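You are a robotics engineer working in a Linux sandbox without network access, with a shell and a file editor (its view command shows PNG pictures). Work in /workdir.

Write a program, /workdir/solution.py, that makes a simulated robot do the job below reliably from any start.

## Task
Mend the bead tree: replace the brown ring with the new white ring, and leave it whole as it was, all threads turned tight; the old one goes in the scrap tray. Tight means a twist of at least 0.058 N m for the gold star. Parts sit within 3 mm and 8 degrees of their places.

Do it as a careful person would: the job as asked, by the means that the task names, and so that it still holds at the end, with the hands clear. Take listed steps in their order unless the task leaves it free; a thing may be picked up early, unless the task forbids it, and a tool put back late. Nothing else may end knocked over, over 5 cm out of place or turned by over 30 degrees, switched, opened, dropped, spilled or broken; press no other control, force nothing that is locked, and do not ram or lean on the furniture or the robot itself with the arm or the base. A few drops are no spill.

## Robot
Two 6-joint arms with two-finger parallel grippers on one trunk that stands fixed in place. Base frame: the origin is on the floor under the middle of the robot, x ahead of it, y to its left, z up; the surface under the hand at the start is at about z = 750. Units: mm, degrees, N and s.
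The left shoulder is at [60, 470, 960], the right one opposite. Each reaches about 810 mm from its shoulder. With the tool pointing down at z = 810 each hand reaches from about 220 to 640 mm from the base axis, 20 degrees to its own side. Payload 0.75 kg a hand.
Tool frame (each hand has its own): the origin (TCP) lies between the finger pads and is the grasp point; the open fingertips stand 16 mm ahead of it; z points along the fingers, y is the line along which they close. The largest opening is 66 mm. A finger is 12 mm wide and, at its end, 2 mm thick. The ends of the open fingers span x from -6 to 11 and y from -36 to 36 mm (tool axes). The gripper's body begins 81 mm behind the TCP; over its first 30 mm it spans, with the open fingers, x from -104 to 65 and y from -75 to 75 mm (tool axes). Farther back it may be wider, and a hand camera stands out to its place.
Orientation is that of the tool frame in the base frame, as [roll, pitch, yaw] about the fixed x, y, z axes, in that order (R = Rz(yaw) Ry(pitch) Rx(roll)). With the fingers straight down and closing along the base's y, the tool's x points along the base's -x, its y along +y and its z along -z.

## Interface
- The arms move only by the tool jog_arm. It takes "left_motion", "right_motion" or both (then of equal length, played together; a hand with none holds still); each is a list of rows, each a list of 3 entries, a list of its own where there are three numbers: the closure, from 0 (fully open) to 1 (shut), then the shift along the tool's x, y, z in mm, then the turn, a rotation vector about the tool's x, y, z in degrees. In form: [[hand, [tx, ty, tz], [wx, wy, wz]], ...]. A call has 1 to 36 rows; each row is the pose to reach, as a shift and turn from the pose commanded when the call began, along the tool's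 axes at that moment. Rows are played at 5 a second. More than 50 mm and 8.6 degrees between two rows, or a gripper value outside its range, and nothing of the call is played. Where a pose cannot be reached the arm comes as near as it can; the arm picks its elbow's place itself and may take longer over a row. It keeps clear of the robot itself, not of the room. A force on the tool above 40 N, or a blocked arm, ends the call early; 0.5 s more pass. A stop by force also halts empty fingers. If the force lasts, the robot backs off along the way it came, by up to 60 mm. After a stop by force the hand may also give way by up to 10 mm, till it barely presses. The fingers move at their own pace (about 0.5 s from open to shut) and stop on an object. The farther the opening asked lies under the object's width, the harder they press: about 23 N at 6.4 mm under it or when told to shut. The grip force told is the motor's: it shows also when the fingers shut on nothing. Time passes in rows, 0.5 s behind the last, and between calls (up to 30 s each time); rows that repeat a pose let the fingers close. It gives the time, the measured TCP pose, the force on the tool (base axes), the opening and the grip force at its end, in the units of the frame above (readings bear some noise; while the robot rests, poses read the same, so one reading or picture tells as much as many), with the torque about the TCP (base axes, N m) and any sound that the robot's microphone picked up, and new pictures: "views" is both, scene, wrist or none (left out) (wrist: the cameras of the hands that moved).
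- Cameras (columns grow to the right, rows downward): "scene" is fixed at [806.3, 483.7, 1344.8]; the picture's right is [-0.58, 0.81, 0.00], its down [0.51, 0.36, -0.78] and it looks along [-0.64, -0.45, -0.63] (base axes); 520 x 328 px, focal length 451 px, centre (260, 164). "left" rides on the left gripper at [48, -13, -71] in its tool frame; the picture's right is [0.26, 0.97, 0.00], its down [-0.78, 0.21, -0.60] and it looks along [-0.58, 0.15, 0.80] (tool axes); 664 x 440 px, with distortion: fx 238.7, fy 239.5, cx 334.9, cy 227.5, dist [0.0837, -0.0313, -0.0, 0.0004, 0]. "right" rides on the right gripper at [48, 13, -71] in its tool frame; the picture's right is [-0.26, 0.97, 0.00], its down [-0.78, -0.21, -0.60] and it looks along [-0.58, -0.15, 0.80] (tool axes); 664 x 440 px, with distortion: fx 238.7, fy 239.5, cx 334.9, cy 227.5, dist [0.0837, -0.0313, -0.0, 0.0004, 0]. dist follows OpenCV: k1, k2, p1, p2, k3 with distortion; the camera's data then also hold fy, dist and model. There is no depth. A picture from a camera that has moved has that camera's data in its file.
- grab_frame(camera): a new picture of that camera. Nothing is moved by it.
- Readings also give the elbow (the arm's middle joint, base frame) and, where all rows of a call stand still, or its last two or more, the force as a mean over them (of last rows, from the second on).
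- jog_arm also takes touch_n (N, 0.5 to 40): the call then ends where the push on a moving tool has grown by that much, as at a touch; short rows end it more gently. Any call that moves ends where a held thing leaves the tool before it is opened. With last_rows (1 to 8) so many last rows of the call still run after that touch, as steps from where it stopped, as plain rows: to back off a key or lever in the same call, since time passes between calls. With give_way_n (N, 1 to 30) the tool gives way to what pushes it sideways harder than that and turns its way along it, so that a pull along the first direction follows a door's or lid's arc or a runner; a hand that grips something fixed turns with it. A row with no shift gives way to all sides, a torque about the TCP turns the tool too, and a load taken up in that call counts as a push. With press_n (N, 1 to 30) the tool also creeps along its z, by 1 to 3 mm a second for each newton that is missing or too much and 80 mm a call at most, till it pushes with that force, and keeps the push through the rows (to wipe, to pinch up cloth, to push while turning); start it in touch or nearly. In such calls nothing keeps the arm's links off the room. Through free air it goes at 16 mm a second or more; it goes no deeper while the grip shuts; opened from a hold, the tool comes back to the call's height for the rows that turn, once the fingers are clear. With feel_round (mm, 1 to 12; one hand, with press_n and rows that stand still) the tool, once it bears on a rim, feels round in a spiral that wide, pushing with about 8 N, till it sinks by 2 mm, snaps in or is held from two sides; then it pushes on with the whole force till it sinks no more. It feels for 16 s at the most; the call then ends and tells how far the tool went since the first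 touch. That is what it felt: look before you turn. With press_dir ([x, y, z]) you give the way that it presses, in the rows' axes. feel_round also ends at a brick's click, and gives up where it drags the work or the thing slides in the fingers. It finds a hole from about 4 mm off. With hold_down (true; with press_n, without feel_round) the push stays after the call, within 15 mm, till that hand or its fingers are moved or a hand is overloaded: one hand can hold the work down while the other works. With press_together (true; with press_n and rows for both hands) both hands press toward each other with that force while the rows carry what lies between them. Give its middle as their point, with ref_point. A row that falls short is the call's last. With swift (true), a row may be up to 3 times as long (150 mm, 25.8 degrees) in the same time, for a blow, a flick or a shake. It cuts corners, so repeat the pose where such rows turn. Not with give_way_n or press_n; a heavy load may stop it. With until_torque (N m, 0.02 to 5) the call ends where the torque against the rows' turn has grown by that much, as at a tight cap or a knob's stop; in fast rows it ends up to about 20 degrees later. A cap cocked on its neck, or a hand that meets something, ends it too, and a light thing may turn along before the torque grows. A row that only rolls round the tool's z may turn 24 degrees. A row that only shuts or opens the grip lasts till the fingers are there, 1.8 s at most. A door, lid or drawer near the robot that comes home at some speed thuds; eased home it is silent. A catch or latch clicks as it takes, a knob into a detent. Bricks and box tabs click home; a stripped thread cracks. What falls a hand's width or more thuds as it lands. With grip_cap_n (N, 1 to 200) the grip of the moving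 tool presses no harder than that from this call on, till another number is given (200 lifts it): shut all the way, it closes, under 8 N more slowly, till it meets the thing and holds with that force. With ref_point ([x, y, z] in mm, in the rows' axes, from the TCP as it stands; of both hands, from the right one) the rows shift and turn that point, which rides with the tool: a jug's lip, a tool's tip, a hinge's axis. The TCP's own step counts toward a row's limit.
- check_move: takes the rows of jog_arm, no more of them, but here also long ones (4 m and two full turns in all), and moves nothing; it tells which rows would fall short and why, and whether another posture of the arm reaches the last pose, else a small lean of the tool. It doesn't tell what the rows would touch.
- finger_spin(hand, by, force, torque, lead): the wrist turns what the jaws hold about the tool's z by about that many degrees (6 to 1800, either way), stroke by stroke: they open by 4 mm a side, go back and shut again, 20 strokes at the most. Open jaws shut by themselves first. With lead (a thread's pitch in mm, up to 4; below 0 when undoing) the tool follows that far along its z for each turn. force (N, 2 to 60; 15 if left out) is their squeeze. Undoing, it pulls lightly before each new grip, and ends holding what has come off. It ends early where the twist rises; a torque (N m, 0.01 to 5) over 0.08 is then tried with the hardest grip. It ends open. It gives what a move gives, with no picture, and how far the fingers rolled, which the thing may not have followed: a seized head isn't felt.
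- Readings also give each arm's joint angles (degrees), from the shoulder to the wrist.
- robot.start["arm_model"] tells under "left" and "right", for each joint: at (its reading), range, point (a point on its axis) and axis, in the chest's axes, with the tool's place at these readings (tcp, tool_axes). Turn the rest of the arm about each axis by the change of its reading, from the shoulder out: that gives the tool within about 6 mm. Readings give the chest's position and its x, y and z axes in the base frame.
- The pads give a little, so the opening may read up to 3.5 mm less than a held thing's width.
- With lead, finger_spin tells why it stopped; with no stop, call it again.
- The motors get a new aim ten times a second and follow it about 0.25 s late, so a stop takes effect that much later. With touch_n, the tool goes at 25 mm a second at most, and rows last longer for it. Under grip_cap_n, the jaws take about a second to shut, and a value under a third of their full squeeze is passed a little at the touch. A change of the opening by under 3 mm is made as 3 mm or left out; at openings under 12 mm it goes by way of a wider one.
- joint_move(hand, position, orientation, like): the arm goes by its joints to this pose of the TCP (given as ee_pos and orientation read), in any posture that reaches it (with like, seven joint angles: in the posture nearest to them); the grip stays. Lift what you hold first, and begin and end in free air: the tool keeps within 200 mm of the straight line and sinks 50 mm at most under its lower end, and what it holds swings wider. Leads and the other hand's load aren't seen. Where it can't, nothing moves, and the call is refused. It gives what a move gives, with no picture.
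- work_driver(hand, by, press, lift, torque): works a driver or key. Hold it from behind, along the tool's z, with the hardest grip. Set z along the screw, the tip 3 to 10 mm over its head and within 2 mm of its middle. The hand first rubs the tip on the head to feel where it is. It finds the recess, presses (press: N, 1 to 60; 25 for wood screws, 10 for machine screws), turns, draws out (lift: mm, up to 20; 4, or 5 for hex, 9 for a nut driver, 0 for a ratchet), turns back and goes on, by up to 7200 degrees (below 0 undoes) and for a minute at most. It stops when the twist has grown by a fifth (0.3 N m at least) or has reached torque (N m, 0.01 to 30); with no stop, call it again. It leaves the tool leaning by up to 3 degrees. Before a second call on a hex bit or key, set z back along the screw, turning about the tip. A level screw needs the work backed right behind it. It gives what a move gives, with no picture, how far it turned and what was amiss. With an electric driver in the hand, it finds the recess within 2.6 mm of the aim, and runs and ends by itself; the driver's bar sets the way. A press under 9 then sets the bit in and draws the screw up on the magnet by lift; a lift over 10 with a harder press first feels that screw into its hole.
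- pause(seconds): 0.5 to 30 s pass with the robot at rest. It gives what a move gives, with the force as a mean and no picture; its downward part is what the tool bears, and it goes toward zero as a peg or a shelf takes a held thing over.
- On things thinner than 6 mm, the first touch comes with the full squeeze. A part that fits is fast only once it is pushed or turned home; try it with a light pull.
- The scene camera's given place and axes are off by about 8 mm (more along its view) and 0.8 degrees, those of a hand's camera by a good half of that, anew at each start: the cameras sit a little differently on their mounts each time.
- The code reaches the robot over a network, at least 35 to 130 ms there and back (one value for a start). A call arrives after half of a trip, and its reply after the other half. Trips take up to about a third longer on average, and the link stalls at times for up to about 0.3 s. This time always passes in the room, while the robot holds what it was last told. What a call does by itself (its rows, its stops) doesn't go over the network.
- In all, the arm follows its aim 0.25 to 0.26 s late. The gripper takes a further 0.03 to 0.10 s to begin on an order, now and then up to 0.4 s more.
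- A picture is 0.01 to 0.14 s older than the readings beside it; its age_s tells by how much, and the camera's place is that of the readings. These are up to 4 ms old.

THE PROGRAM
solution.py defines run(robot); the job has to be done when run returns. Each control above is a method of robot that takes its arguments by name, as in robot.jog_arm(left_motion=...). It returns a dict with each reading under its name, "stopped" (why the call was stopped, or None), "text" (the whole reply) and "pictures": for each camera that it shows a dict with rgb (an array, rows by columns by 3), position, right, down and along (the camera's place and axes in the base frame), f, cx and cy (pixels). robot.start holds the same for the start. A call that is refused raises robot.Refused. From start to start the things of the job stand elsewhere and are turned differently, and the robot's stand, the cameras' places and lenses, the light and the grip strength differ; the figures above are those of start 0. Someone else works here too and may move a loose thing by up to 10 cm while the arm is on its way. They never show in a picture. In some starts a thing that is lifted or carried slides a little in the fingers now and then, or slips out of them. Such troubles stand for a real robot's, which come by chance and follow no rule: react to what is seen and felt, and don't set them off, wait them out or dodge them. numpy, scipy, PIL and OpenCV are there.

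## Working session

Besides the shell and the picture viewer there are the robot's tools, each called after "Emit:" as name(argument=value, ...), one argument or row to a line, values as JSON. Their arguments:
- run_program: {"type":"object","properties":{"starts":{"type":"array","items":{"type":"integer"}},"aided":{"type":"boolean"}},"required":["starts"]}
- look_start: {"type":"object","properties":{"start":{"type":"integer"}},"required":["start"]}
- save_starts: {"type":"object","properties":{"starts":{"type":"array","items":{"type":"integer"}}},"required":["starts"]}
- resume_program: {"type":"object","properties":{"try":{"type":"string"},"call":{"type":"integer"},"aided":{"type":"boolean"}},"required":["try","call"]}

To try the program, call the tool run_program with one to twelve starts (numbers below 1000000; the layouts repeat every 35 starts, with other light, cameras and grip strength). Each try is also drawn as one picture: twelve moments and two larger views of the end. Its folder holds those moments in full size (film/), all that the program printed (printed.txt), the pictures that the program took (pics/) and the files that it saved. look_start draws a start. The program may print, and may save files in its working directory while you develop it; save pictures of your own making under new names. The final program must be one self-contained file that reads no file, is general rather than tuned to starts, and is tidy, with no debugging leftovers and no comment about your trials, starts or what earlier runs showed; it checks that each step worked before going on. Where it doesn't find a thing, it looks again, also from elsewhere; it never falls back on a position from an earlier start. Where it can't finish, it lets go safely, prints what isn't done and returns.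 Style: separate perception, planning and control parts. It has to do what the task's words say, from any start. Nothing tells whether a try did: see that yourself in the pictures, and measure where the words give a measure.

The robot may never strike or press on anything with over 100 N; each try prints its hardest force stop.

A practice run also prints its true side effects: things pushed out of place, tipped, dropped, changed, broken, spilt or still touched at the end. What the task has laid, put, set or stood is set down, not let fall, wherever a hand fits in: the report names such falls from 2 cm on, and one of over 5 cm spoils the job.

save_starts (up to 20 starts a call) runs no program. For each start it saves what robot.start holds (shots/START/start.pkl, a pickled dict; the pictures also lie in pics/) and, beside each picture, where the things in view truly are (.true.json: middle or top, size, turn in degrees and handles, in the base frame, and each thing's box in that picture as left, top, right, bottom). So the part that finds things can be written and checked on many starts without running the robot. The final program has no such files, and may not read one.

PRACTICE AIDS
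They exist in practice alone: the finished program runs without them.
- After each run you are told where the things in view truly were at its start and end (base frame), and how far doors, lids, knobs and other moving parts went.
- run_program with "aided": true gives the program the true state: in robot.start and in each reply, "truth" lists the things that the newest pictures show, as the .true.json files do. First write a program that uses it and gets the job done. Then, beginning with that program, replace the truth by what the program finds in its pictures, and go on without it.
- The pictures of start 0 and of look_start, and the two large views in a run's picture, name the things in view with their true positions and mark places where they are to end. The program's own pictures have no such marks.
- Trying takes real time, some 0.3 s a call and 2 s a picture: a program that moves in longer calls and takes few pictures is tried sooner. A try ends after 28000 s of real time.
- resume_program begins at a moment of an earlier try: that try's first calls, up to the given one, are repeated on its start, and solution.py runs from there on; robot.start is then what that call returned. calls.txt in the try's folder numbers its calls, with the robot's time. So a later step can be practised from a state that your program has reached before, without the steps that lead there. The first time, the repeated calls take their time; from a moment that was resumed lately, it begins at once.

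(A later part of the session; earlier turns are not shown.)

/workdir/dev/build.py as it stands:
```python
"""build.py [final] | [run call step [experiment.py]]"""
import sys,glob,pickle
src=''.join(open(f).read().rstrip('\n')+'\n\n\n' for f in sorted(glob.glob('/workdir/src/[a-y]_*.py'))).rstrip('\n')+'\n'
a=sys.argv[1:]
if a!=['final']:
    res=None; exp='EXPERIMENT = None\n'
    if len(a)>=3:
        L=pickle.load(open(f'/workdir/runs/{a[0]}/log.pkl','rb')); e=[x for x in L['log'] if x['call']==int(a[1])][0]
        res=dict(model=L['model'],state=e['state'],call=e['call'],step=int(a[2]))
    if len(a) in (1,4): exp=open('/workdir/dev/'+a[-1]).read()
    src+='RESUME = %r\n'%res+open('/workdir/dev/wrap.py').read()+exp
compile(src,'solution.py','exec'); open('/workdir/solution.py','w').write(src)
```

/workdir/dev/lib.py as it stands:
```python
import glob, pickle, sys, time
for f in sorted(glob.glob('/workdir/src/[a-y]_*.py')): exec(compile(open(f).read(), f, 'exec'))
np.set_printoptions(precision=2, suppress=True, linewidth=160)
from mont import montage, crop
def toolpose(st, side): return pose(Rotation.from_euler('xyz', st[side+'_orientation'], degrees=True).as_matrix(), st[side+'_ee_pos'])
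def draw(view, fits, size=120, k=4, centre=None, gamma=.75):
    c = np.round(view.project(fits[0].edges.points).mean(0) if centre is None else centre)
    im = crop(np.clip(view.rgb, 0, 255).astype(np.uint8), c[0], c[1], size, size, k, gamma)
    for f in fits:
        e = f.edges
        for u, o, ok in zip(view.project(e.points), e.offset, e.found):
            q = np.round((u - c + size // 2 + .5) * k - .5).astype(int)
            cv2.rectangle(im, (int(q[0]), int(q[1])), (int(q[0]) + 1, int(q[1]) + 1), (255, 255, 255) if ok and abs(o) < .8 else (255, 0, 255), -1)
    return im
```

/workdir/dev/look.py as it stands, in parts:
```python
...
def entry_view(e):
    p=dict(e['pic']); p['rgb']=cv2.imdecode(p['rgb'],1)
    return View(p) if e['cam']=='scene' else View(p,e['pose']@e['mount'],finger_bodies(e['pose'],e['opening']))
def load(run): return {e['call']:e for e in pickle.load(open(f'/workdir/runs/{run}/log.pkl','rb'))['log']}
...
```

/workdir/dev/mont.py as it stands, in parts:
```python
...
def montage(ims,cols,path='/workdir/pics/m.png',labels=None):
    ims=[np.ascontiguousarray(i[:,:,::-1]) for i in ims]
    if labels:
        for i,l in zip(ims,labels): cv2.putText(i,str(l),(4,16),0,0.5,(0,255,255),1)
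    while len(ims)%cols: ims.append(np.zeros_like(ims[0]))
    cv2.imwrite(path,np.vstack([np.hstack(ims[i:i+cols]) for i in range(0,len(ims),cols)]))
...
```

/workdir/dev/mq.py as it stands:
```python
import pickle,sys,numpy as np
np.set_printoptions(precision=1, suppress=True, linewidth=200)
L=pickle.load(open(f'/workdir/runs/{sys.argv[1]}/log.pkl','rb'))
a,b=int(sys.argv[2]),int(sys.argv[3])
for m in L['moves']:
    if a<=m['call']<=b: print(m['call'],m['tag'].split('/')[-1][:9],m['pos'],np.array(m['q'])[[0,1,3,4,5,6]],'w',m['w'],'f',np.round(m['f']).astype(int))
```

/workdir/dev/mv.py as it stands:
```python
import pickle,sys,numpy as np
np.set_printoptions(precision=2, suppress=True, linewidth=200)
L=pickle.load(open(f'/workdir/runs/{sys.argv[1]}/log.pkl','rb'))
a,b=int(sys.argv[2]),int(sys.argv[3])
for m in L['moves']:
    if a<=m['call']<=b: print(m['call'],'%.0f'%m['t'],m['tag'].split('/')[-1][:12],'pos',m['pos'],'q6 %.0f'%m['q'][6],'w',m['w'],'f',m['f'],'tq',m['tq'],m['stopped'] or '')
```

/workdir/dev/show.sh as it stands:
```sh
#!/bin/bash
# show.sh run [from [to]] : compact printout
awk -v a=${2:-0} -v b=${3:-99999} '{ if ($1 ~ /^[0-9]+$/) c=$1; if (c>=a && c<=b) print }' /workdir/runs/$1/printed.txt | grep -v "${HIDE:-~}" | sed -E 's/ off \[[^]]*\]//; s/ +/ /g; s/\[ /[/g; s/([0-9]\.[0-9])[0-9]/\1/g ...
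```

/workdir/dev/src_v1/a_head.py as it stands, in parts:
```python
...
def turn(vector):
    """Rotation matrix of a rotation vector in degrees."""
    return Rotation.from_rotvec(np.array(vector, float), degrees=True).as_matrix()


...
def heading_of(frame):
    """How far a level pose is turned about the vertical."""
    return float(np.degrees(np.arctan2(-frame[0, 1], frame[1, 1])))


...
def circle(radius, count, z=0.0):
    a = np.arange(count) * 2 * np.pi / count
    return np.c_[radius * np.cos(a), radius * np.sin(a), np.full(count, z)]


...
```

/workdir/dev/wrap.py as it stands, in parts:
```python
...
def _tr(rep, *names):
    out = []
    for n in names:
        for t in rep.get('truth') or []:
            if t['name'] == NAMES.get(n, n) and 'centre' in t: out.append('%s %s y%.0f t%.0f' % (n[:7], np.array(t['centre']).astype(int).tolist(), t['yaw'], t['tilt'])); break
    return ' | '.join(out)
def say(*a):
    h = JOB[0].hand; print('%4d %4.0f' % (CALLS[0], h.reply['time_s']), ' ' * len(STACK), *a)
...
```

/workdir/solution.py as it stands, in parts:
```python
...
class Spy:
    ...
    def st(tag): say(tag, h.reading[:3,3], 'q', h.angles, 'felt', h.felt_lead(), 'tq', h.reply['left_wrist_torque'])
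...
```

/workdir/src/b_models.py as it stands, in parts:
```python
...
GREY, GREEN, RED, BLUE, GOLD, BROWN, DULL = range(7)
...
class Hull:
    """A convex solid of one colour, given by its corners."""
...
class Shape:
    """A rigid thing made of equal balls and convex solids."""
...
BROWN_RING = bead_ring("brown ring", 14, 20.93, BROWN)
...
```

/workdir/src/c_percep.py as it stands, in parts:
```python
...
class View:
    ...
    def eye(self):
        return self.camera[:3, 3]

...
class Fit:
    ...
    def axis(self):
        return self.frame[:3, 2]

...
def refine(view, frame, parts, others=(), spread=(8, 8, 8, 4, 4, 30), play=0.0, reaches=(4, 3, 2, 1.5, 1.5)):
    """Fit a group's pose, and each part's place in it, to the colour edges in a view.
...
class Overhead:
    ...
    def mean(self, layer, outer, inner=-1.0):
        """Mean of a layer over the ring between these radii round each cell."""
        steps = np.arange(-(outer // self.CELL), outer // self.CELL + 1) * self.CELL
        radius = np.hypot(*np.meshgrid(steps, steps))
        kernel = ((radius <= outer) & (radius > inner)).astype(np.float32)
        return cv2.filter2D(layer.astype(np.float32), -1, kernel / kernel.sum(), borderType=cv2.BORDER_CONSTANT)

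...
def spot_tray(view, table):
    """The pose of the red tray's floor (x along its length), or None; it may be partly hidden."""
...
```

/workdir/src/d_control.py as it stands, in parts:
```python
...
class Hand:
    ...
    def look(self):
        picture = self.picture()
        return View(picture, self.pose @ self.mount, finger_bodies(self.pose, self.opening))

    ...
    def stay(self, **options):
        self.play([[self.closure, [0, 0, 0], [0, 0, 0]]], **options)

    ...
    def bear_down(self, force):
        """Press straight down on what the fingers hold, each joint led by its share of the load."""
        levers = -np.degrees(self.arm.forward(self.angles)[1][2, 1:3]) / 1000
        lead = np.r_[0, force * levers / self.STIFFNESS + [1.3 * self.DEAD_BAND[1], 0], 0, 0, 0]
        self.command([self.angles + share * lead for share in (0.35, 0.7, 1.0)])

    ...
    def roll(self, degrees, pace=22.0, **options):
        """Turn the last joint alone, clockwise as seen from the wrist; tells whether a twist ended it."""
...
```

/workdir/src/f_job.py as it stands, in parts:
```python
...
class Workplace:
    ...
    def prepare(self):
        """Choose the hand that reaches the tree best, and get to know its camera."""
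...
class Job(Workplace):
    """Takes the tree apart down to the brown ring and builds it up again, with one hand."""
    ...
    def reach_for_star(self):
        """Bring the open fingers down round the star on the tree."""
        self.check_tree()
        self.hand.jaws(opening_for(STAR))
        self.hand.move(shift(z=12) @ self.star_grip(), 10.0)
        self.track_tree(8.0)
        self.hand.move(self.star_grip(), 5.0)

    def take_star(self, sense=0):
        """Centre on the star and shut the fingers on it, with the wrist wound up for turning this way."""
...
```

View /workdir/runs/029_start15/film.png

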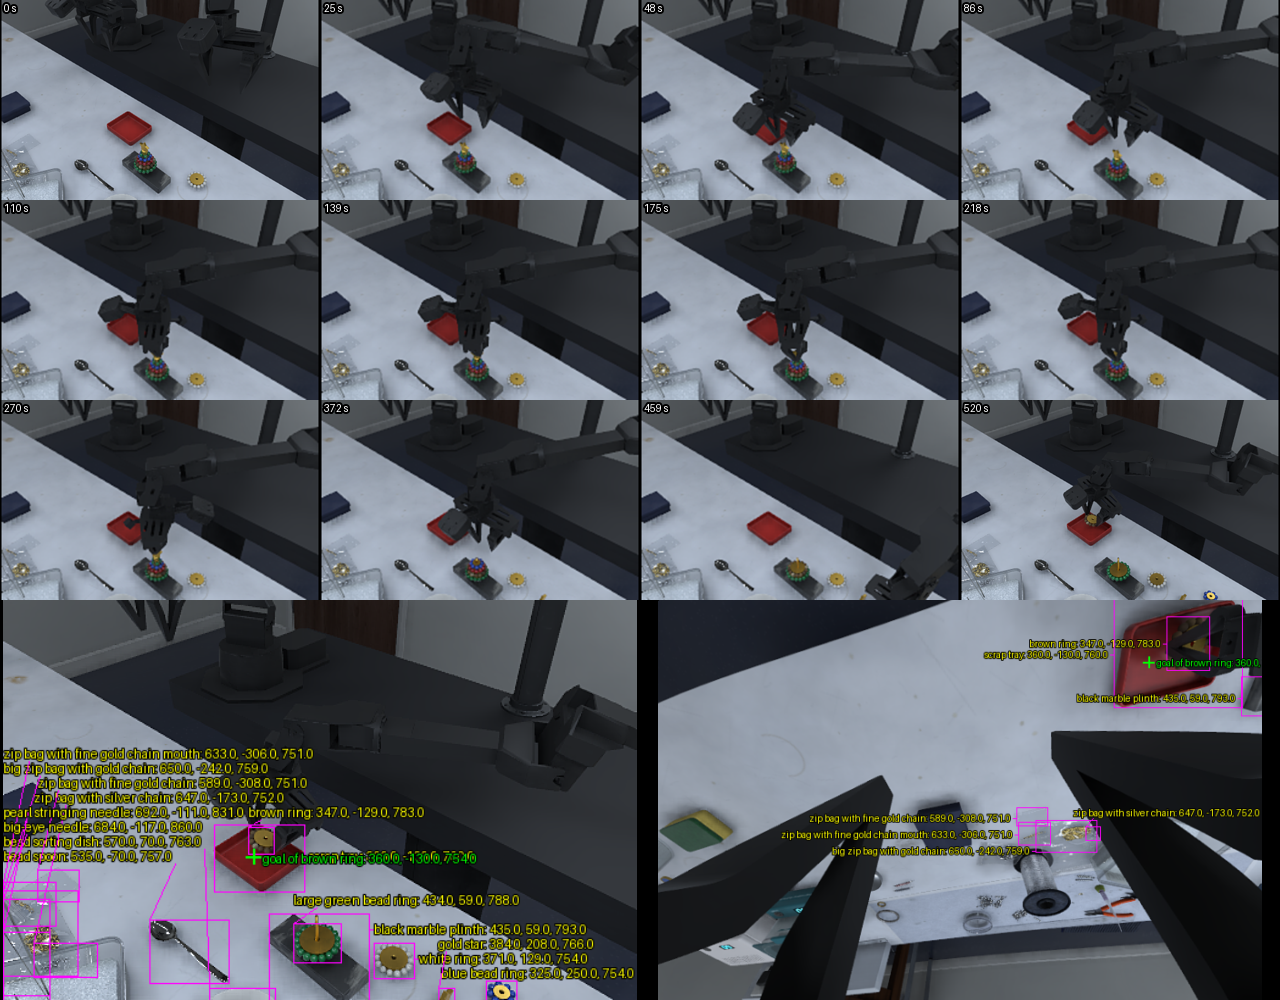

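```bash
cd /workdir; W=150 dev/show.sh 028_start1 340 | grep -v "^[0-9 ]* *survey" | tail -95; python3 - <<'E'
import pickle
L=pickle.load(open('/workdir/runs/028_start1/log.pkl','rb'))
for e in (L['log'][3],L['log'][-1]):
    print(e['call'],[(t['name'][:9],t.get('centre'),t.get('yaw'),t.get('tilt')) for t in e['truth'] if ('ring' in t['name'] or 'star' in t['name'] or 'plinth' in t['name']) and 'centre' in t])
E
```

```text
 345 578 grip 39.6 [1.9 0. 14.8] red rin [324, 288, 755] y-90 t0
 347 582 thread_on
 351 590 track [390.7 81.5 784.3] rel [0.6 0.4 19.8] held [1.8 0.2 15.5] [2.8 0.0]
 353 594 track [390.3 81.4 784.5] rel [-0.0 0.5 8.9] held [2.0 0.2 15.2] [2.6 0.0]
 355 596 track [390.2 81.4 784.9] rel [0.5 0.1 4.9] held [1.9 0.2 15.3] [2.7 0.0]
 361 603 lowered True felt [0.5 -0.1]
 362 604 track [390.3 81.5 784.5] rel [-0.4 0.5 -5.3 ] held [1.9 0.2 15.3] [2.4 0.1]
 364 607 track [390.6 81.6 784.7] rel [0.6 -0.1 -19.9] held [1.9 0.2 15.3 ] [2.1 0.2 ]
 366 611 track [391.4 80.9 784.8] rel [0.5 -0.1 -27.2] held [1.9 0.2 15.3] [2.1 0.3]
 372 618 lowered False felt [1.4 0.5 ]
 373 619 track [392.0 80.3 784.2] rel [0.3 -0.3 -33.7] held [1.9 0.2 15.2] [1.3 0.6]
 373 619 release [392.3 80.0 798. ] table 745.3 red rin [390, 74, 806] y-79 t0
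 378 627 put_on:blue ring
 381 631 lift_from_table:blue ring
 409 670 grip 32.2 [2.9 0. 15.4] blue ri [401, 264, 755] y-89 t0
 411 674 thread_on
 415 682 track [392.2 80.0 783.5] rel [3.0 1.0 20.9] held [3.1 0.3 14.6] [-0.5 0.4]
 417 685 track [392.3 80.5 784.0] rel [1.3 -1.2 10.3] held [3.1 0.3 14.6] [-0.3 0.4]
 421 690 track [391.8 80.3 784.1] rel [0.2 -0.5 3.4] held [3.2 0.3 14.6] [-0.3 0.4]
 430 700 lowered True felt [0.6 0.1]
 431 702 track [392.2 80.4 784.3] rel [-0.4 -0.2 -5.9] held [3.2 0.3 14.4] [-0.5 0.4]
 433 705 track [392.2 79.9 784.6] rel [0.6 -0.2 -17.5] held [3.2 0.3 14.4] [-0.7 0.3]
 439 712 lowered False felt [1.2 0.5 ]
 440 713 track [392.8 79.7 784.0] rel [0.6 -0.3 -24.9] held [3.3 0.3 14.3] [-1.1 0.6 ]
 440 713 release [393.4 79.3 806.5] table 745.0 blue ri [390, 73, 815] y-83 t0
 445 721 put_on:small green ring
 448 724 lift_from_table:small green ring
 476 764 grip 24.8 [5.2 0. 16.9] small g [342, 220, 755] y-89 t0
 478 767 thread_on
 482 776 track [393.3 77.4 783.5] rel [2.4 0.4 21.8] held [5.4 0.4 15.4] [-2.3 0.4]
 484 779 track [393.9 77.7 783.7] rel [-0.3 -0.8 9.5] held [5.4 0.4 15.5 ] [-2.0 0.1]
 486 781 track [393.8 77.6 784.0] rel [-0.6 -0.2 4.2] held [5.7 0.3 15.0] [-2.4 0.1]
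 494 791 lowered True felt [0.4 0.1]
 495 792 track [393.8 77.6 784.3] rel [0.1 0.4 -5.5] held [5.8 0.3 14.9 ] [-2.8 0.3]
 497 795 track [394.0 77.5 784.0] rel [0.4 0.4 -12.9] held [5.5 0.4 15.3] [-2.8 0.3]
 502 800 lowered False felt [1.2 0.1]
 503 802 track [394.1 77.4 784.7] rel [0.2 -0.0 -15.8] held [6.0 0.3 14.3] [-3.5 0.7]
 503 802 release [394.4 77.3 816.3] table 745.1 small g [391, 71, 825] y-89 t2
 508 809 crown
 511 813 lift_from_table:starar
 534 847 grip 5.5 [0.2 0. 34.3] star [308, 161, 767] y-1 t0
 536 850 thread_on
 539 856 track [393.5 76.4 783.4] rel [2.8 3.0 20.9] held [0.1 0.2 34.3] [-0.6 0.0]
 541 860 track [393.8 77.0 783.9] rel [0.5 1.1 5.8] held [0.0 0.2 34.3] [-1.1 0.1 ]
 544 863 track [394. 77.1 783.8] rel [-0.1 0.0 4.5] held [0.2 0.2 34.3] [-1.3 0.1]
 553 874 lowered False felt [1. -0.]
 554 875 track [394.2 77.2 783.9 ] rel [-0.0 0.5 -2.5] held [0.2 0.2 34.3] [-1.4 0.1]
 556 884 turned 200 False z 44.5 hd 1 q6 -150 star [392, 72, 849] y160 t0 | plinth [392, 72, 793] y-89 t0
 564 894 pulled, felt [-1.1 -0.7]
 565 895 track [390.4 80.9 792.5] rel [1.0 -0.1 -2.5] held [0.4 0.2 34.3] [-2.6 0.1]
 571 902 lowered False felt [1.1 0.3 ]
 571 902 lifts False
 587 929 turned 360 False z 44.1 hd 1 q6 -170 star [388, 75, 849] y-40 t0 | plinth [388, 75, 793] y-89 t0
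 594 946 turned 360 False z 43.8 hd 1 q6 -170 star [387, 76, 848] y140 t0 | plinth [387, 76, 793] y-89 t0
 601 964 turned 360 False z 43.4 hd 1 q6 -169 star [388, 76, 848] y-40 t0 | plinth [388, 76, 793] y-89 t0
 614 988 turned 360 False z 43.1 hd 0 q6 -170 star [388, 76, 848] y140 t0 | plinth [388, 76, 793] y-89 t0
 623 1006 turned 360 False z 42.7 hd 0 q6 -169 star [387, 76, 847] y-40 t0 | plinth [387, 76, 793] y-89 t0
 630 1022 turned 360 False z 42.4 hd 0 q6 -170 star [388, 76, 847] y140 t0 | plinth [388, 76, 793] y-89 t0
 638 1039 turned 360 False z 42.0 hd 0 q6 -170 star [388, 77, 847] y-40 t0 | plinth [388, 77, 793] y-89 t0
 646 1056 turned 360 False z 41.7 hd 0 q6 -170 star [388, 77, 846] y140 t0 | plinth [388, 77, 793] y-89 t0
 653 1071 turned 360 False z 41.3 hd 0 q6 -169 star [388, 77, 846] y-40 t0 | plinth [388, 77, 793] y-89 t0
 661 1090 turned 360 False z 41.0 hd 0 q6 -169 star [388, 77, 846] y140 t0 | plinth [388, 77, 793] y-89 t0
 669 1100 STOP stopped in row 17 (left hand): the torque grew by the amount asked; the commanded pose is now the measured one q [50. 38. 0. 71. -0. 73
 669 1107 turned 360 True z 40.6 hd 0 q6 -169 star [388, 76, 845] y-38 t0 | plinth [388, 76, 793] y-90 t0
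 676 1116 STOP stopped in row 3 (left hand): the torque grew by the amount asked; the commanded pose is now the measured one q [50. 38. 0. 71. -0. 73.
 676 1118 turned 90 True z 40.6 hd 0 q6 5 star [388, 76, 845] y-45 t0 | plinth [388, 76, 793] y-90 t0
8 [('large gre', [390.0, 70.0, 788.0], -90.0, 0), ('white rin', [250.0, 236.0, 754.0], 118.0, 0), ('red bead ', [390.0, 70.0, 806.0], -90.0, 0), ('blue bead', [390.0, 70.0, 815.0], -90.0, 0), ('small gre', [390.0, 70.0, 824.0], -90.0, 0), ('gold star', [390.0, 70.0, 845.0], -90.0, 0), ('brown rin', [390.0, 70.0, 797.0], -90.0, 0), ('black mar', [390.0, 70.0, 793.0], -90.0, 0)]
681 [('large gre', [388.0, 76.0, 788.0], -90.0, 0), ('white rin', [388.0, 76.0, 797.0], 118.0, 0), ('red bead ', [388.0, 76.0, 806.0], -78.0, 0), ('blue bead', [388.0, 77.0, 815.0], -85.0, 0), ('small gre', [388.0, 76.0, 824.0], -91.0, 0), ('gold star', [388.0, 76.0, 845.0], -45.0, 0), ('brown rin', [310.0, -81.0, 758.0], -90.0, 0), ('black mar', [388.0, 76.0, 793.0], -90.0, 0), ('pearl str', [642.0, -61.0, 831.0], -120.0, 0)]
```

```bash
cd /workdir; python3 dev/mv.py 028_start1 658 679 | cut -c1-170; python3 - <<'E'
import pickle
L=pickle.load(open('/workdir/runs/028_start1/log.pkl','rb'))
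print([t for t in L['log'][-1]['truth'] if 'star' in t['name'] or 'plinth' in t['name']])
for x in L['moves']:
    if x['call'] in (669,676): print([l for l in x['text'].split('\n') if 'left' in l and 'joint' not in l])
E
W=150 dev/show.sh 028_start1 0 60; tail -3 runs/028_start1/calls.txt; ls -la --time-style=full-iso runs/028_start1 runs/027_start1 runs/029_start15| head -40
```

```text
658 1080 take_star pos [390.6, 82.0, 859.0] q6 10 w 40.3 f [3.5, -3.5, 1.7] tq [0.16, 0.03, 0.02] 
659 1081 grip:gold st pos [390.6, 82.0, 858.9] q6 10 w 5.5 f [0.4, -1.0, 1.5] tq [-0.07, 0.01, -0.03] 
660 1083 turn_star pos [390.7, 82.1, 858.9] q6 10 w 5.5 f [0.9, -1.7, 12.5] tq [0.09, 0.22, 0.03] 
661 1090 turn_star pos [389.9, 82.7, 858.9] q6 -169 w 5.5 f [-4.3, 3.4, 12.1] tq [-0.15, 0.05, 0.17] 
662 1091 crown pos [389.7, 82.5, 858.8] q6 -170 w 5.5 f [1.2, -1.2, -1.7] tq [-0.08, -0.21, -0.01] 
663 1092 crown pos [389.5, 82.7, 858.9] q6 -170 w 39.6 f [-0.6, -1.9, -1.7] tq [-0.09, -0.15, 0.02] 
664 1095 take_star pos [389.6, 83.1, 859.2] q6 12 w 39.6 f [-2.4, 3.0, -0.5] tq [-0.14, -0.01, -0.13] 
665 1096 track_tree pos [389.6, 83.0, 859.3] q6 12 w 39.6 f [-2.3, 3.6, -0.8] tq [-0.1, -0.02, -0.11] 
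666 1098 take_star pos [390.1, 81.9, 859.0] q6 12 w 39.6 f [3.1, -3.1, -0.7] tq [0.17, 0.02, 0.06] 
667 1099 grip:gold st pos [390.0, 82.0, 859.0] q6 12 w 5.5 f [3.5, -3.5, -0.8] tq [0.12, 0.07, -0.01] 
668 1100 turn_star pos [390.3, 82.1, 859.0] q6 12 w 5.5 f [3.3, -3.6, 12.6] tq [0.12, 0.26, -0.04] 
669 1107 turn_star pos [390.1, 81.9, 858.5] q6 -169 w 5.5 f [1.7, -1.8, -0.1] tq [-0.05, -0.13, -0.14] stopped in row 17 (left hand): the torque grew by the amount asked;
670 1108 crown pos [390.1, 81.9, 858.6] q6 -169 w 5.5 f [0.6, -1.7, -0.3] tq [0.05, -0.02, -0.07] 
671 1109 crown pos [390.0, 82.1, 858.7] q6 -169 w 39.6 f [-3.7, 4.8, -1.4] tq [-0.09, -0.13, -0.15] 
672 1112 take_star pos [390.2, 81.6, 858.8] q6 10 w 39.6 f [3.1, -3.3, 0.0] tq [0.04, 0.06, -0.11] 
673 1113 track_tree pos [390.2, 81.7, 858.8] q6 10 w 39.6 f [3.1, -2.7, 0.1] tq [0.03, 0.06, -0.15] 
674 1115 grip:gold st pos [390.2, 81.7, 858.8] q6 10 w 5.5 f [1.1, -0.5, 0.1] tq [0.01, -0.06, -0.04] 
675 1116 turn_star pos [390.5, 81.9, 858.8] q6 10 w 5.5 f [4.1, -4.4, 14.1] tq [0.11, 0.25, 0.02] 
676 1118 turn_star pos [390.3, 81.7, 858.7] q6 5 w 5.5 f [2.2, -2.1, 0.2] tq [-0.1, -0.14, -0.12] stopped in row 3 (left hand): the torque grew by the amount asked; the c
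677 1119 crown pos [390.3, 81.7, 858.8] q6 5 w 5.5 f [-4.2, 4.5, 0.1] tq [-0.15, -0.16, -0.08] 
678 1121 crown pos [390.3, 81.7, 858.7] q6 5 w 39.6 f [1.4, -2.1, -0.2] tq [0.08, -0.01, 0.04] 
679 1123 crown pos [390.0, 82.2, 882.7] q6 5 w 39.6 f [1.9, -1.2, -5.7] tq [-0.13, -0.06, -0.08] 
[{'name': 'gold star', 'centre': [388.0, 76.0, 845.0], 'size': [29.0, 14.0, 33.0], 'yaw': -45.0, 'tilt': 0, 'foot_top_z': [829.0, 862.0]}, {'name': 'black marble plinth', 'centre': [388.0, 76.0, 793.0], 'size': [130.0, 46.0, 86.0], 'yaw': -90.0, 'tilt': 0, 'foot_top_z': [750.0, 836.0]}]
['left_ee_pos: [390.1, 81.9, 858.5]', 'left_orientation: [-179.3, 1.9, -38.7]', 'left_ft_force: [1.7, -1.8, -0.1]', 'left_wrist_torque: [-0.05, -0.13, -0.14]', 'left_width: 5.5', 'left_grip_force: 32.5', 'left_elbow: [211.0, 292.1, 1158.1]', 'stopped in row 17 (left hand): the torque grew by the amount asked; the commanded pose is now the measured one']
['left_ee_pos: [390.3, 81.7, 858.7]', 'left_orientation: [179.6, -1.8, 135.0]', 'left_ft_force: [2.2, -2.1, 0.2]', 'left_wrist_torque: [-0.1, -0.14, -0.12]', 'left_width: 5.5', 'left_grip_force: 32.5', 'left_elbow: [211.0, 292.1, 1158.1]', 'stopped in row 3 (left hand): the torque grew by the amount asked; the commanded pose is now the measured one']
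 0 0 prepare
 11 19 mount left [47.9 -10.9 -70.2]
 11 19 find_tree
 15 26 survey True [390.8 75.5 782.9] lean [-1.5 -0.4 0. ] plinth [390, 70, 793] y-90 t0
 18 31 survey True [393.0 75.9 783.8] lean [-1.7 -1.5 -0.0] plinth [390, 70, 793] y-90 t0
 18 31 set_aside:starar
 20 36 spot [312. 168. 745.3]
 20 36 unscrew
 22 40 survey True [392.7 76.1 783.5 ] lean [-1.5 -1.4 -0.0] plinth [390, 70, 793] y-90 t0
 31 56 turned -360 False z 40.9 hd 0 q6 169 star [390, 70, 846] y119 t0 | plinth [390, 70, 793] y-90 t0
 39 69 turned -360 False z 41.3 hd -0 q6 169 star [391, 70, 846] y-61 t0 | plinth [391, 70, 793] y-89 t0
 46 82 turned -360 False z 41.6 hd 0 q6 169 star [391, 70, 846] y119 t0 | plinth [391, 70, 793] y-89 t0
 54 96 turned -360 False z 42.0 hd 1 q6 170 star [391, 69, 847] y-61 t0 | plinth [391, 69, 793] y-89 t0
680 1125.4 s jog_arm
681 1126.5 s jog_arm
682 1130.8 s jog_arm
runs/027_start1:
total 10144
drwxr-xr-x  4 agent agent    4096 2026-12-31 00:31:04.483441017 +0000 .
drwxr-xr-x 48 agent agent    4096 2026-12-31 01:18:07.687560095 +0000 ..
-rw-r--r--  1 agent agent    4781 1970-01-01 00:00:00.000000000 +0000 calls.txt
drwxr-xr-x  2 agent agent    4096 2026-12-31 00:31:04.471441016 +0000 film
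-rw-r--r--  1 agent agent 1176288 1970-01-01 00:00:00.000000000 +0000 film.png
-rw-r--r--  1 agent agent 9084594 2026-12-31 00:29:56.763438160 +0000 log.pkl
drwxr-xr-x  2 agent agent    4096 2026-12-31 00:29:56.567878709 +0000 pics
-rw-r--r--  1 agent agent    8548 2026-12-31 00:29:56.763438160 +0000 printed.txt
-rw-r--r--  1 agent agent   84591 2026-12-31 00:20:10.586219002 +0000 solution.py

runs/028_start1:
total 51320
drwxr-xr-x  4 agent agent     4096 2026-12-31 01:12:02.243544681 +0000 .
drwxr-xr-x 48 agent agent     4096 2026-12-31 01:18:07.687560095 +0000 ..
-rw-r--r--  1 agent agent    13535 1970-01-01 00:00:00.000000000 +0000 calls.txt
drwxr-xr-x  2 agent agent     4096 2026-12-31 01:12:02.147544677 +0000 film
-rw-r--r--  1 agent agent  1216923 1970-01-01 00:00:00.000000000 +0000 film.png
-rw-r--r--  1 agent agent 51163717 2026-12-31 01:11:26.947543192 +0000 log.pkl
drwxr-xr-x  2 agent agent    12288 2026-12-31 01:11:23.458591230 +0000 pics
-rw-r--r--  1 agent agent    29463 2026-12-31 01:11:26.947543192 +0000 printed.txt
-rw-r--r--  1 agent agent    85893 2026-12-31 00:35:47.931622813 +0000 solution.py

runs/029_start15:
total 1864
drwxr-xr-x  4 agent agent    4096 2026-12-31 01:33:25.127598791 +0000 .
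drwxr-xr-x 48 agent agent    4096 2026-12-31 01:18:07.687560095 +0000 ..
-rw-r--r--  1 agent agent    6034 1970-01-01 00:00:00.000000000 +0000 calls.txt
drwxr-xr-x  2 agent agent    4096 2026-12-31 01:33:25.123598791 +0000 film
-rw-r--r--  1 agent agent 1236353 1970-01-01 00:00:00.000000000 +0000 film.png
-rw-r--r--  1 agent agent  549502 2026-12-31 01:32:54.696515925 +0000 log.pkl
drwxr-xr-x  2 agent agent    4096 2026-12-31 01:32:54.637821423 +0000 pics
-rw-r--r--  1 agent agent    3968 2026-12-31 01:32:54.696515925 +0000 printed.txt
-rw-r--r--  1 agent agent   89932 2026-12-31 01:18:07.694736352 +0000 solution.py
```

```bash
cd /workdir; nproc; for r in runs/028_* runs/015_* runs/018_*; do echo $r $(stat -c %y $r/solution.py | cut -c12-19) $(stat -c %y $r/printed.txt | cut -c12-19) $(tail -1 $r/calls.txt); done
```

```text
2
runs/028_start1 00:35:47 01:11:26 682 1130.8 s jog_arm
runs/028_start15 00:35:47 00:52:33 337 582.0 s jog_arm
runs/015_start10 22:44:09 22:44:47 23 25.7 s grab_frame
runs/015_start11 22:44:33 22:45:06 23 25.1 s grab_frame
runs/015_start13 22:43:39 22:44:12 23 24.1 s grab_frame
runs/015_start16 22:44:39 22:45:12 23 26.1 s grab_frame
runs/015_start2 22:43:40 22:44:13 23 23.4 s grab_frame
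runs/015_start20 22:43:40 22:44:12 23 22.9 s grab_frame
runs/015_start23 22:44:39 22:45:10 23 23.6 s grab_frame
runs/015_start24 22:44:32 22:45:06 23 24.7 s grab_frame
runs/015_start34 22:43:39 22:44:14 23 25.2 s grab_frame
runs/015_start69 22:44:08 22:44:42 23 25.4 s grab_frame
runs/015_start7 22:44:08 22:44:42 23 23.3 s grab_frame
runs/015_start9 22:44:07 22:44:42 23 24.1 s grab_frame
runs/018_start1 22:59:56 23:01:42 144 114.5 s jog_arm
runs/018_start11 22:59:54 23:01:35 144 122.1 s jog_arm
runs/018_start15 22:59:56 23:01:57 144 116.7 s jog_arm
```

```bash
cd /workdir; cat > dev/exp.py <<'E'
def EXPERIMENT(robot):
    job = Job(robot); h = job.hand
    job.prepare(); h = job.hand
    job.reach_for_star(); job.take_star(0); h.bear_down(8.0)
    q0 = h.roll_angle; out = []
    def rec():
        t = [h.reply[h.side + '_wrist_torque'][2]]
        for _ in range(2): h.stay(); t.append(h.reply[h.side + '_wrist_torque'][2])
        out.append('%.0f:%.2f' % (q0 - h.roll_angle, np.mean(t)) + ('*' + str(h.reply['heard']) if 'heard' in h.reply else ''))
    def truth():
        h.look(); say(' '.join(out), '||', h.opening, _tr(h.reply, 'gold star', 'black marble plinth')); out.clear()
    for k in range(8): h.roll(-3); rec()
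    h.roll(-16); rec(); truth()
    h.roll(10); rec()
    for k in range(12): h.roll(3); rec()
    truth()
    for j in range(3):
        for k in range(5): h.roll(4); rec()
        truth()
E
python3 dev/build.py exp.py
```

```text
(no output)
```

Emit:
run_program(
  starts=[1,3],
  aided=true,
)

```text
start 1: the program ran to its end; ended at 183 s after 147 calls; force stops 0; side effects: tree star is still touched; picture: runs/030_start1/film.png
truly, at the start (base frame, mm): large green bead ring middle [390.0, 70.0, 788.0], turned -90.0 degrees; white ring middle [250.0, 236.0, 754.0], turned 118.0 degrees; red bead ring middle [390.0, 70.0, 806.0], turned -90.0 degrees; blue bead ring middle [390.0, 70.0, 815.0], turned -90.0 degrees; small green bead ring middle [390.0, 70.0, 824.0], turned -90.0 degrees; gold star middle [390.0, 70.0, 845.0], turned -90.0 degrees; brown ring middle [390.0, 70.0, 797.0], turned -90.0 degrees; scrap tray top [310.0, -80.0, 754.0], turned -90.0 degrees; tare key middle [494.0, 309.0, 768.0], slid to -0.0 (shut 0.0, open 2.0); scrap tray middle [310.0, -80.0, 760.0], turned -90.0 degrees; black marble plinth middle [390.0, 70.0, 793.0], turned -90.0 degrees; steel weighing cup middle [560.0, 225.0, 770.0], turned -90.0 degrees; bead sorting dish middle [520.0, 120.0, 763.0], turned -90.0 degrees; gram scale middle [548.0, 350.0, 761.0], turned -90.0 degrees; bead spoon middle [485.0, -20.0, 757.0], turned -85.0 degrees; big-eye needle middle [634.0, -67.0, 860.0], turned -120.0 degrees
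truly, at the end (base frame, mm): large green bead ring middle [391.0, 69.0, 788.0], turned -91.0 degrees; white ring middle [250.0, 236.0, 754.0], turned 118.0 degrees; red bead ring middle [391.0, 69.0, 806.0], turned -92.0 degrees; blue bead ring middle [391.0, 69.0, 815.0], turned -92.0 degrees; small green bead ring middle [391.0, 69.0, 824.0], turned -93.0 degrees; gold star middle [391.0, 69.0, 845.0], turned -152.0 degrees; brown ring middle [391.0, 69.0, 797.0], turned -92.0 degrees; scrap tray top [310.0, -80.0, 754.0], turned -90.0 degrees; black marble plinth middle [391.0, 69.0, 793.0], turned -91.0 degrees; bead sorting dish middle [520.0, 120.0, 763.0], turned -90.0 degrees; bead spoon middle [485.0, -20.0, 757.0], turned -85.0 degrees; scrap tray middle [310.0, -80.0, 760.0], turned -90.0 degrees; steel weighing cup middle [560.0, 225.0, 770.0], turned -90.0 degrees; tare key middle [494.0, 309.0, 768.0], slid to -0.0 (shut 0.0, open 2.0); big-eye needle middle [634.0, -67.0, 860.0], turned -120.0 degrees; pearl stringing needle middle [642.0, -61.0, 831.0], turned -120.0 degrees
truly, parts that move: tare key slides from 0 (shut) to 2 (open) mm: -0 at the start, -0 to -0 on the way, -0 at the end; zip bag with fine gold chain mouth turns from -60 (shut) to 60 (open) degrees: -0 at the start, -0 to -0 on the way, -0 at the end
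.13 -12:0.20 -9:0.19 -6:0.12 -3:0.13 -0:0.14 3:0.16 5:0.22 || 5.5 gold st [391, 69, 845] y-95 t0 | black m [391, 69, 793] y-90 t0
 115  146  10:0.18 14:0.15 18:0.17 22:0.25 26:0.20 || 5.5 gold st [391, 69, 845] y-115 t0 | black m [391, 69, 793] y-90 t0
 131  165  30:0.23 34:0.25 38:0.32 42:0.31 46:0.28 || 5.5 gold st [391, 69, 845] y-134 t0 | black m [391, 69, 793] y-90 t0
 147  183  49:0.34 53:0.31 57:0.43 61:0.37 65:0.47 || 5.5 gold st [391, 69, 845] y-152 t0 | black m [391, 69, 793] y-91 t0

start 3: the program ran to its end; ended at 188 s after 146 calls; force stops 0; side effects: tree star is still touched; picture: runs/030_start3/film.png
truly, at the start (base frame, mm): large green bead ring middle [490.0, 170.0, 788.0], turned -90.0 degrees; white ring middle [405.0, 178.0, 754.0], turned 151.0 degrees; red bead ring middle [490.0, 170.0, 806.0], turned -90.0 degrees; blue bead ring middle [490.0, 170.0, 815.0], turned -90.0 degrees; small green bead ring middle [490.0, 170.0, 824.0], turned -90.0 degrees; gold star middle [490.0, 170.0, 845.0], turned -90.0 degrees; brown ring middle [490.0, 170.0, 797.0], turned -90.0 degrees; scrap tray top [410.0, 20.0, 754.0], turned -90.0 degrees; scrap tray middle [410.0, 20.0, 760.0], turned -90.0 degrees; black marble plinth middle [490.0, 170.0, 793.0], turned -90.0 degrees; tare key middle [594.0, 409.0, 768.0], slid to -0.0 (shut 0.0, open 2.0); bead spoon middle [585.0, 80.0, 757.0], turned -85.0 degrees; bead sorting dish middle [620.0, 220.0, 763.0], turned -90.0 degrees; steel weighing cup middle [660.0, 325.0, 770.0], turned -90.0 degrees; zip bag with fine gold chain middle [639.0, -158.0, 751.0], turned -90.0 degrees; gram scale middle [648.0, 450.0, 761.0], turned -90.0 degrees
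truly, at the end (base frame, mm): large green bead ring middle [490.0, 171.0, 788.0], turned -92.0 degrees; white ring middle [405.0, 178.0, 754.0], turned 151.0 degrees; red bead ring middle [490.0, 171.0, 806.0], turned -92.0 degrees; blue bead ring middle [490.0, 171.0, 815.0], turned -93.0 degrees; small green bead ring middle [490.0, 170.0, 824.0], turned -93.0 degrees; gold star middle [490.0, 171.0, 845.0], turned -153.0 degrees; brown ring middle [490.0, 171.0, 797.0], turned -92.0 degrees; scrap tray top [410.0, 20.0, 754.0], turned -90.0 degrees; black marble plinth middle [490.0, 171.0, 793.0], turned -91.0 degrees; bead sorting dish middle [620.0, 220.0, 763.0], turned -90.0 degrees; bead spoon middle [585.0, 80.0, 757.0], turned -85.0 degrees; scrap tray middle [410.0, 20.0, 760.0], turned -90.0 degrees; steel weighing cup middle [660.0, 325.0, 770.0], turned -90.0 degrees; tare key middle [594.0, 409.0, 768.0], slid to -0.0 (shut 0.0, open 2.0); big-eye needle middle [734.0, 33.0, 860.0], turned -120.0 degrees; pearl stringing needle middle [742.0, 39.0, 831.0], turned -120.0 degrees
truly, parts that move: tare key slides from 0 (shut) to 2 (open) mm: -0 at the start, -0 to -0 on the way, -0 at the end; zip bag with fine gold chain mouth turns from -60 (shut) to 60 (open) degrees: -0 at the start, -0 to -0 on the way, -0 at the end
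0.15 -9:0.17 -6:0.22 -3:0.11 -0:0.21 3:0.16 6:0.24 || 5.5 gold st [489, 170, 845] y-96 t0 | black m [489, 170, 793] y-90 t0
 114  150  10:0.20 14:0.20 18:0.21 22:0.20 25:0.28 || 5.5 gold st [489, 171, 845] y-116 t0 | black m [489, 171, 793] y-91 t0
 130  169  30:0.26 34:0.26 38:0.29 42:0.32 45:0.36 || 5.5 gold st [490, 171, 845] y-135 t0 | black m [490, 171, 793] y-91 t0
 146  188  49:0.36 53:0.40 57:0.36 61:0.39 65:0.47 || 5.7 gold st [490, 171, 845] y-153 t0 | black m [490, 171, 793] y-91 t0
```

```bash
cd /workdir; for r in runs/030_*; do W=330 dev/show.sh $(basename $r) 19; done
```

```text
 21 35 survey True [392.7 75.9 783.8] lean [-1.6 -1.3 -0.0] plinth [390, 70, 793] y-90 t0
 59 82 -3:-0.1 -6:-0.1 -8:-0.1 -12:-0.1 -15:-0.1 -17:-0.2 -20:-0.1 -24:-0.1 -39:-0.1 || 5.5 star [390, 70, 845] y-51 t0 | plinth [390, 70, 793] y-90 t0
 99 128 -30:0.1 -27:0.1 -25:0.1 -21:0.1 -18:0.1 -15:0.1 -12:0.2 -9:0.1 -6:0.1 -3:0.1 -0:0.1 3:0.1 5:0.2 || 5.5 star [391, 69, 845] y-95 t0 | plinth [391, 69, 793] y-90 t0
 115 146 10:0.1 14:0.1 18:0.1 22:0.2 26:0.2 || 5.5 star [391, 69, 845] y-115 t0 | plinth [391, 69, 793] y-90 t0
 131 165 30:0.2 34:0.2 38:0.3 42:0.3 46:0.2 || 5.5 star [391, 69, 845] y-134 t0 | plinth [391, 69, 793] y-90 t0
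 147 183 49:0.3 53:0.3 57:0.4 61:0.3 65:0.4 || 5.5 star [391, 69, 845] y-152 t0 | plinth [391, 69, 793] y-91 t0
 21 34 survey True [491.1 166.6 783.4] lean [-2.1 3.0 0. ] plinth [490, 170, 793] y-90 t0
 58 82 -2:-0.1 -5:-0.1 -8:-0.0 -11:-0.1 -14:-0.1 -18:-0.1 -20:-0.1 -23:-0.0 -39:-0.1 || 5.5 star [489, 170, 845] y-52 t0 | plinth [489, 170, 793] y-90 t0
 98 130 -30:0.1 -27:0.1 -24:0.2 -21:0.1 -18:0.1 -15:0.2 -12:0.1 -9:0.1 -6:0.2 -3:0.1 -0:0.2 3:0.1 6:0.2 || 5.5 star [489, 170, 845] y-96 t0 | plinth [489, 170, 793] y-90 t0
 114 150 10:0.2 14:0.2 18:0.2 22:0.2 25:0.2 || 5.5 star [489, 171, 845] y-116 t0 | plinth [489, 171, 793] y-91 t0
 130 169 30:0.2 34:0.2 38:0.2 42:0.3 45:0.3 || 5.5 star [490, 171, 845] y-135 t0 | plinth [490, 171, 793] y-91 t0
 146 188 49:0.3 53:0.4 57:0.3 61:0.3 65:0.4 || 5.7 star [490, 171, 845] y-153 t0 | plinth [490, 171, 793] y-91 t0
```

```bash
cd /workdir; python3 dev/mq.py 028_start1 381 409 | cut -c1-120; python3 dev/t4.py | tail -19
```

```text
381 survey_tr [361.3, 79.0, 861.4] [52.2 35.2 76.3  0.5 70.6 52.1] w 54.8 f [-8  9  1]
382 lift_from [361.6, 78.5, 886.4] [52.2 33.7 73.9  0.4 74.6 52.1] w 54.8 f [ 1  0 -5]
383 lift_from [391.6, 268.6, 996.0] [31.3  7.8 92.4  0.  81.7 31.3] w 54.8 f [ 8 -6  1]
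384 lift_from [391.5, 268.8, 996.0] [31.3  7.8 92.5  0.  81.7 31.3] w 54.8 f [ 9 -6  1]
385 lift_from [390.9, 269.1, 996.3] [31.3  7.8 92.5 -0.1 81.9 31.3] w 46.6 f [ 9 -7  0]
386 lift_from [401.5, 264.3, 892.7] [ 31.2  16.1 101.6  -0.2  64.5  31.3] w 46.6 f [-2  1  4]
387 lift_from [402.4, 265.7, 818.4] [ 31.1  24.2 105.5  -0.8  53.   31.6] w 46.6 f [-1  2  4]
388 lift_from [402.3, 265.7, 818.3] [ 31.1  24.2 105.5  -0.8  53.   31.6] w 46.6 f [-1  2  3]
389 lift_from [404.5, 265.9, 786.6] [ 31.   28.2 106.3  -0.8  47.8  31.5] w 46.6 f [ 1 -2  4]
390 lift_from [404.3, 266.1, 786.2] [ 31.   28.2 106.3  -0.8  47.8  31.5] w 46.6 f [-1 -1  3]
391 lift_from [406.0, 267.8, 770.5] [ 30.6  30.4 106.3  -0.9  45.5  31.2] w 46.6 f [ 0 -1  4]
392 lift_from [405.8, 268.0, 770.3] [ 30.6  30.4 106.4  -0.9  45.5  31.2] w 46.6 f [ 0 -2  3]
393 lift_from [406.2, 267.9, 766.3] [ 30.6  31.  106.4  -0.9  44.9  31.1] w 46.6 f [-1  0  4]
394 lift_from [406.2, 267.9, 766.0] [ 30.6  31.  106.4  -0.9  44.9  31.2] w 46.6 f [-2  0  7]
395 lift_from [406.2, 267.9, 766.0] [ 30.6  31.  106.4  -0.9  44.9  31.2] w 46.6 f [-6  3  4]
396 lift_from [406.2, 268.0, 766.0] [ 30.6  31.  106.3  -0.9  44.9  31.2] w 46.6 f [-1  0  3]
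397 lift_from [406.2, 267.9, 766.0] [ 30.6  31.  106.3  -0.9  44.9  31.2] w 46.6 f [0 1 6]
398 lift_from [406.3, 267.9, 766.0] [ 30.6  31.1 106.3  -0.9  44.9  31.2] w 46.6 f [-2 -1  5]
399 lift_from [406.3, 267.9, 766.0] [ 30.6  31.1 106.3  -0.9  44.9  31.2] w 46.6 f [-6  4  6]
400 lift_from [406.3, 267.9, 766.0] [ 30.6  31.1 106.3  -0.9  44.9  31.2] w 46.6 f [-4  2  7]
401 lift_from [406.2, 267.9, 766.0] [ 30.6  31.1 106.3  -0.9  45.   31.2] w 46.6 f [-5  2  5]
402 lift_from [406.2, 267.8, 766.1] [ 30.5  31.2 106.   -0.6  45.4  31.2] w 46.6 f [-6  4  6]
403 lift_from [406.1, 267.9, 766.1] [ 30.5  31.2 106.   -0.6  45.5  31.2] w 46.6 f [-2  0  2]
404 lift_from [406.1, 268.0, 766.1] [ 30.5  31.2 106.   -0.6  45.5  31.2] w 46.6 f [ 1 -1  0]
405 lift_from [406.1, 268.0, 766.1] [ 30.5  31.2 106.   -0.6  45.5  31.2] w 46.6 f [ 4 -3  0]
406 lift_from [406.2, 268.1, 765.9] [ 30.4  31.1 106.3  -0.4  45.1  30.6] w 46.6 f [ 5 -3 -1]
407 lift_from [406.0, 268.2, 765.9] [ 30.4  31.  106.4  -0.4  45.   30.7] w 46.6 f [-2  2  4]
408 lift_from [405.3, 268.4, 766.0] [ 30.4  31.1 106.4  -0.4  45.2  30.7] w 46.6 f [ 3 -2  6]
409 grip:blue [405.4, 267.9, 765.9] [ 30.4  31.  106.4  -0.3  45.   30.7] w 32.2 f [ 3 -2  4]

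2 (53, 100, 55) ring [-74. -17.] tray [ -80. -150.]
5 (54, 160, 25) ring [-129.  195.] tray [ -80. -150.]
7 (52, 130, 45) ring [-100.  166.] tray [ -80. -150.]
8 (54, 140, 10) ring [ 41. 188.] tray [ -80. -150.]
9 (51, 90, 60) ring [-86. 175.] tray [-97.   4.]
10 (53, 140, 45) ring [ -9. 188.] tray [ -80. -150.]
11 (51, 150, 50) ring [-56. 208.] tray [ -80. -150.]
13 (51, 150, 50) ring [-134.   65.] tray [ -80. -150.]
14 (54, 130, 10) ring [-81.  59.] tray [ -80. -150.]
15 (51, 90, 60) ring [-69. 109.] tray [ -80. -150.]
16 (52, 130, 45) ring [-35. 195.] tray [ -80. -150.]
17 (53, 130, 15) ring [ 15. 137.] tray [ -80. -150.]
20 (53, 130, 45) ring [-93. 102.] tray [ -80. -150.]
23 (7, 350, 0) ring [ 4. 96.] tray [ -80. -150.]
24 (51, 120, 45) ring [-87. 104.] tray [ -80. -150.]
27 (53, 130, 15) ring [-90.   3.] tray [ -80. -150.]
30 (53, 130, 15) ring [  5. 178.] tray [-109.   23.]
34 (53, 200, 45) ring [-24. 118.] tray [ -80. -150.]
```

```bash
cd /workdir; cat > dev/t_tray.py <<'E'
import sys; sys.argv=['x']
exec(open('/workdir/dev/look.py').read())
def tray_shape(r, taper):
    top = np.vstack([circle(r, 24)[k*6:k*6+7] if k<3 else np.vstack([circle(r,24)[18:], circle(r,24)[:1]]) for k in range(4)])
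    top = circle(r,24) @ turn([0,0,7.5]).T
    top = top + np.sign(top) * [55 - r, 45 - r, 0]
    return Shape('tray', [Hull(np.vstack([top + [0,0,16], top * [1 - taper/55, 1 - taper/45, 0] + [0,0,-4]]), RED)])
E=[]
for run in ('028_start15','028_start1'):
    L=load(run)
    for c,e in L.items():
        if ('find_tray' in e['tag'] or e['tag'] in('scrap','scrap/set_down')) and c<312: E.append((run,c,e))
for r,taper in ((8,0),(8,2),(5,2),(10,2),(8,4)):
  T=tray_shape(r,taper); out=[]; ims=[]
  for run,c,e in E:
    v=entry_view(e); st=e['state']; others=[]
    if st['load']: others=[(BROWN_RING, e['pose']@np.array(st['load'][1]))]
    f=spot_tray(v,st['table'])
    if f is None: f=np.array(st['extra']['tray'])
    fit=refine(v,f,[(T,np.eye(4))],others,(20,20,6,3,3,10),reaches=(16,10,6,4,3,2,1.5))
    out.append('%.2f'%fit.match)
    if (r,taper)==(8,2):
        tr={t['name']:np.array(t['centre']) for t in e['truth'] if 'centre' in t}
        print(run,c,f[:3,3],fit.at,np.degrees(fit.axis[:2]),'%.0f'%heading_of(fit.frame),'%.2f'%fit.match, (fit.at-others[0][1][:3,3], tr['scrap tray']-[0,0,6]-tr['brown ring']) if others else tr['scrap tray'])
        ims.append(draw(v,[fit],300,1))
  print(r,taper,out)
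  if ims: montage(ims,4)
E
python3 dev/t_tray.py
```

```text
8 0 ['0.90', '0.85', '0.55', '0.87', '0.86', '0.42', '0.92', '1.00', '0.97']
028_start15 281 [ 334.   -138.    756.26] [ 334.47 -137.38  754.13] [3.27 0.38] 85 0.92 [ 360. -130.  760.]
028_start15 296 [ 342.   -140.    756.92] [ 342.27 -139.32  755.99] [2.63 0.21] 85 0.88 (array([  20.53,  -72.01, -148.34]), array([  31.,  -72., -145.]))
028_start15 299 [ 352.   -140.    756.92] [ 356.84 -138.44  761.74] [ 2.2  -1.33] 87 0.66 (array([ 11.05,   3.79, -44.98]), array([ 10.,   3., -44.]))
028_start15 305 [ 332.   -138.    756.92] [ 333.54 -139.24  752.57] [5.35 1.75] 84 0.89 (array([  51.36, -111.27, -235.06]), array([  67., -110., -229.]))
028_start15 307 [ 340.   -142.    756.92] [ 342.01 -139.73  755.21] [2.54 1.43] 86 0.91 (array([  23.17,  -73.55, -149.02]), array([  34.,  -72., -145.]))
028_start15 310 [ 360.   -148.    756.92] [ 359.95 -149.88  759.66] [-0.9   0.09] -2 0.12 (array([ 20.31,  -8.42, -38.79]), array([ 17.,   3., -36.]))
028_start1 238 [318.   -74.   749.48] [319.11 -73.3  749.59] [-2.9   2.14] 91 0.99 [310. -80. 760.]
028_start1 253 [314.   -76.   749.71] [314.64 -74.21 749.85] [-0.56 -0.09] 91 1.00 (array([  -7.21,  -41.03, -148.2 ]), array([  -8.,  -40., -149.]))
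028_start1 256 [314.   -74.   749.71] [314.08 -73.26 749.03] [-0.92  0.07] 91 0.97 (array([ -0.46,   5.27, -42.29]), array([  0.,   5., -43.]))
8 2 ['0.92', '0.88', '0.66', '0.89', '0.91', '0.12', '0.99', '1.00', '0.97']
5 2 ['0.92', '0.92', '0.67', '0.87', '0.92', '0.46', '0.99', '0.95', '0.90']
10 2 ['0.93', '0.84', '0.66', '0.88', '0.83', '0.43', '0.96', '0.98', '0.93']
8 4 ['0.97', '1.00', '0.74', '0.98', '1.00', '0.38', '1.00', '1.00', '0.97']
```

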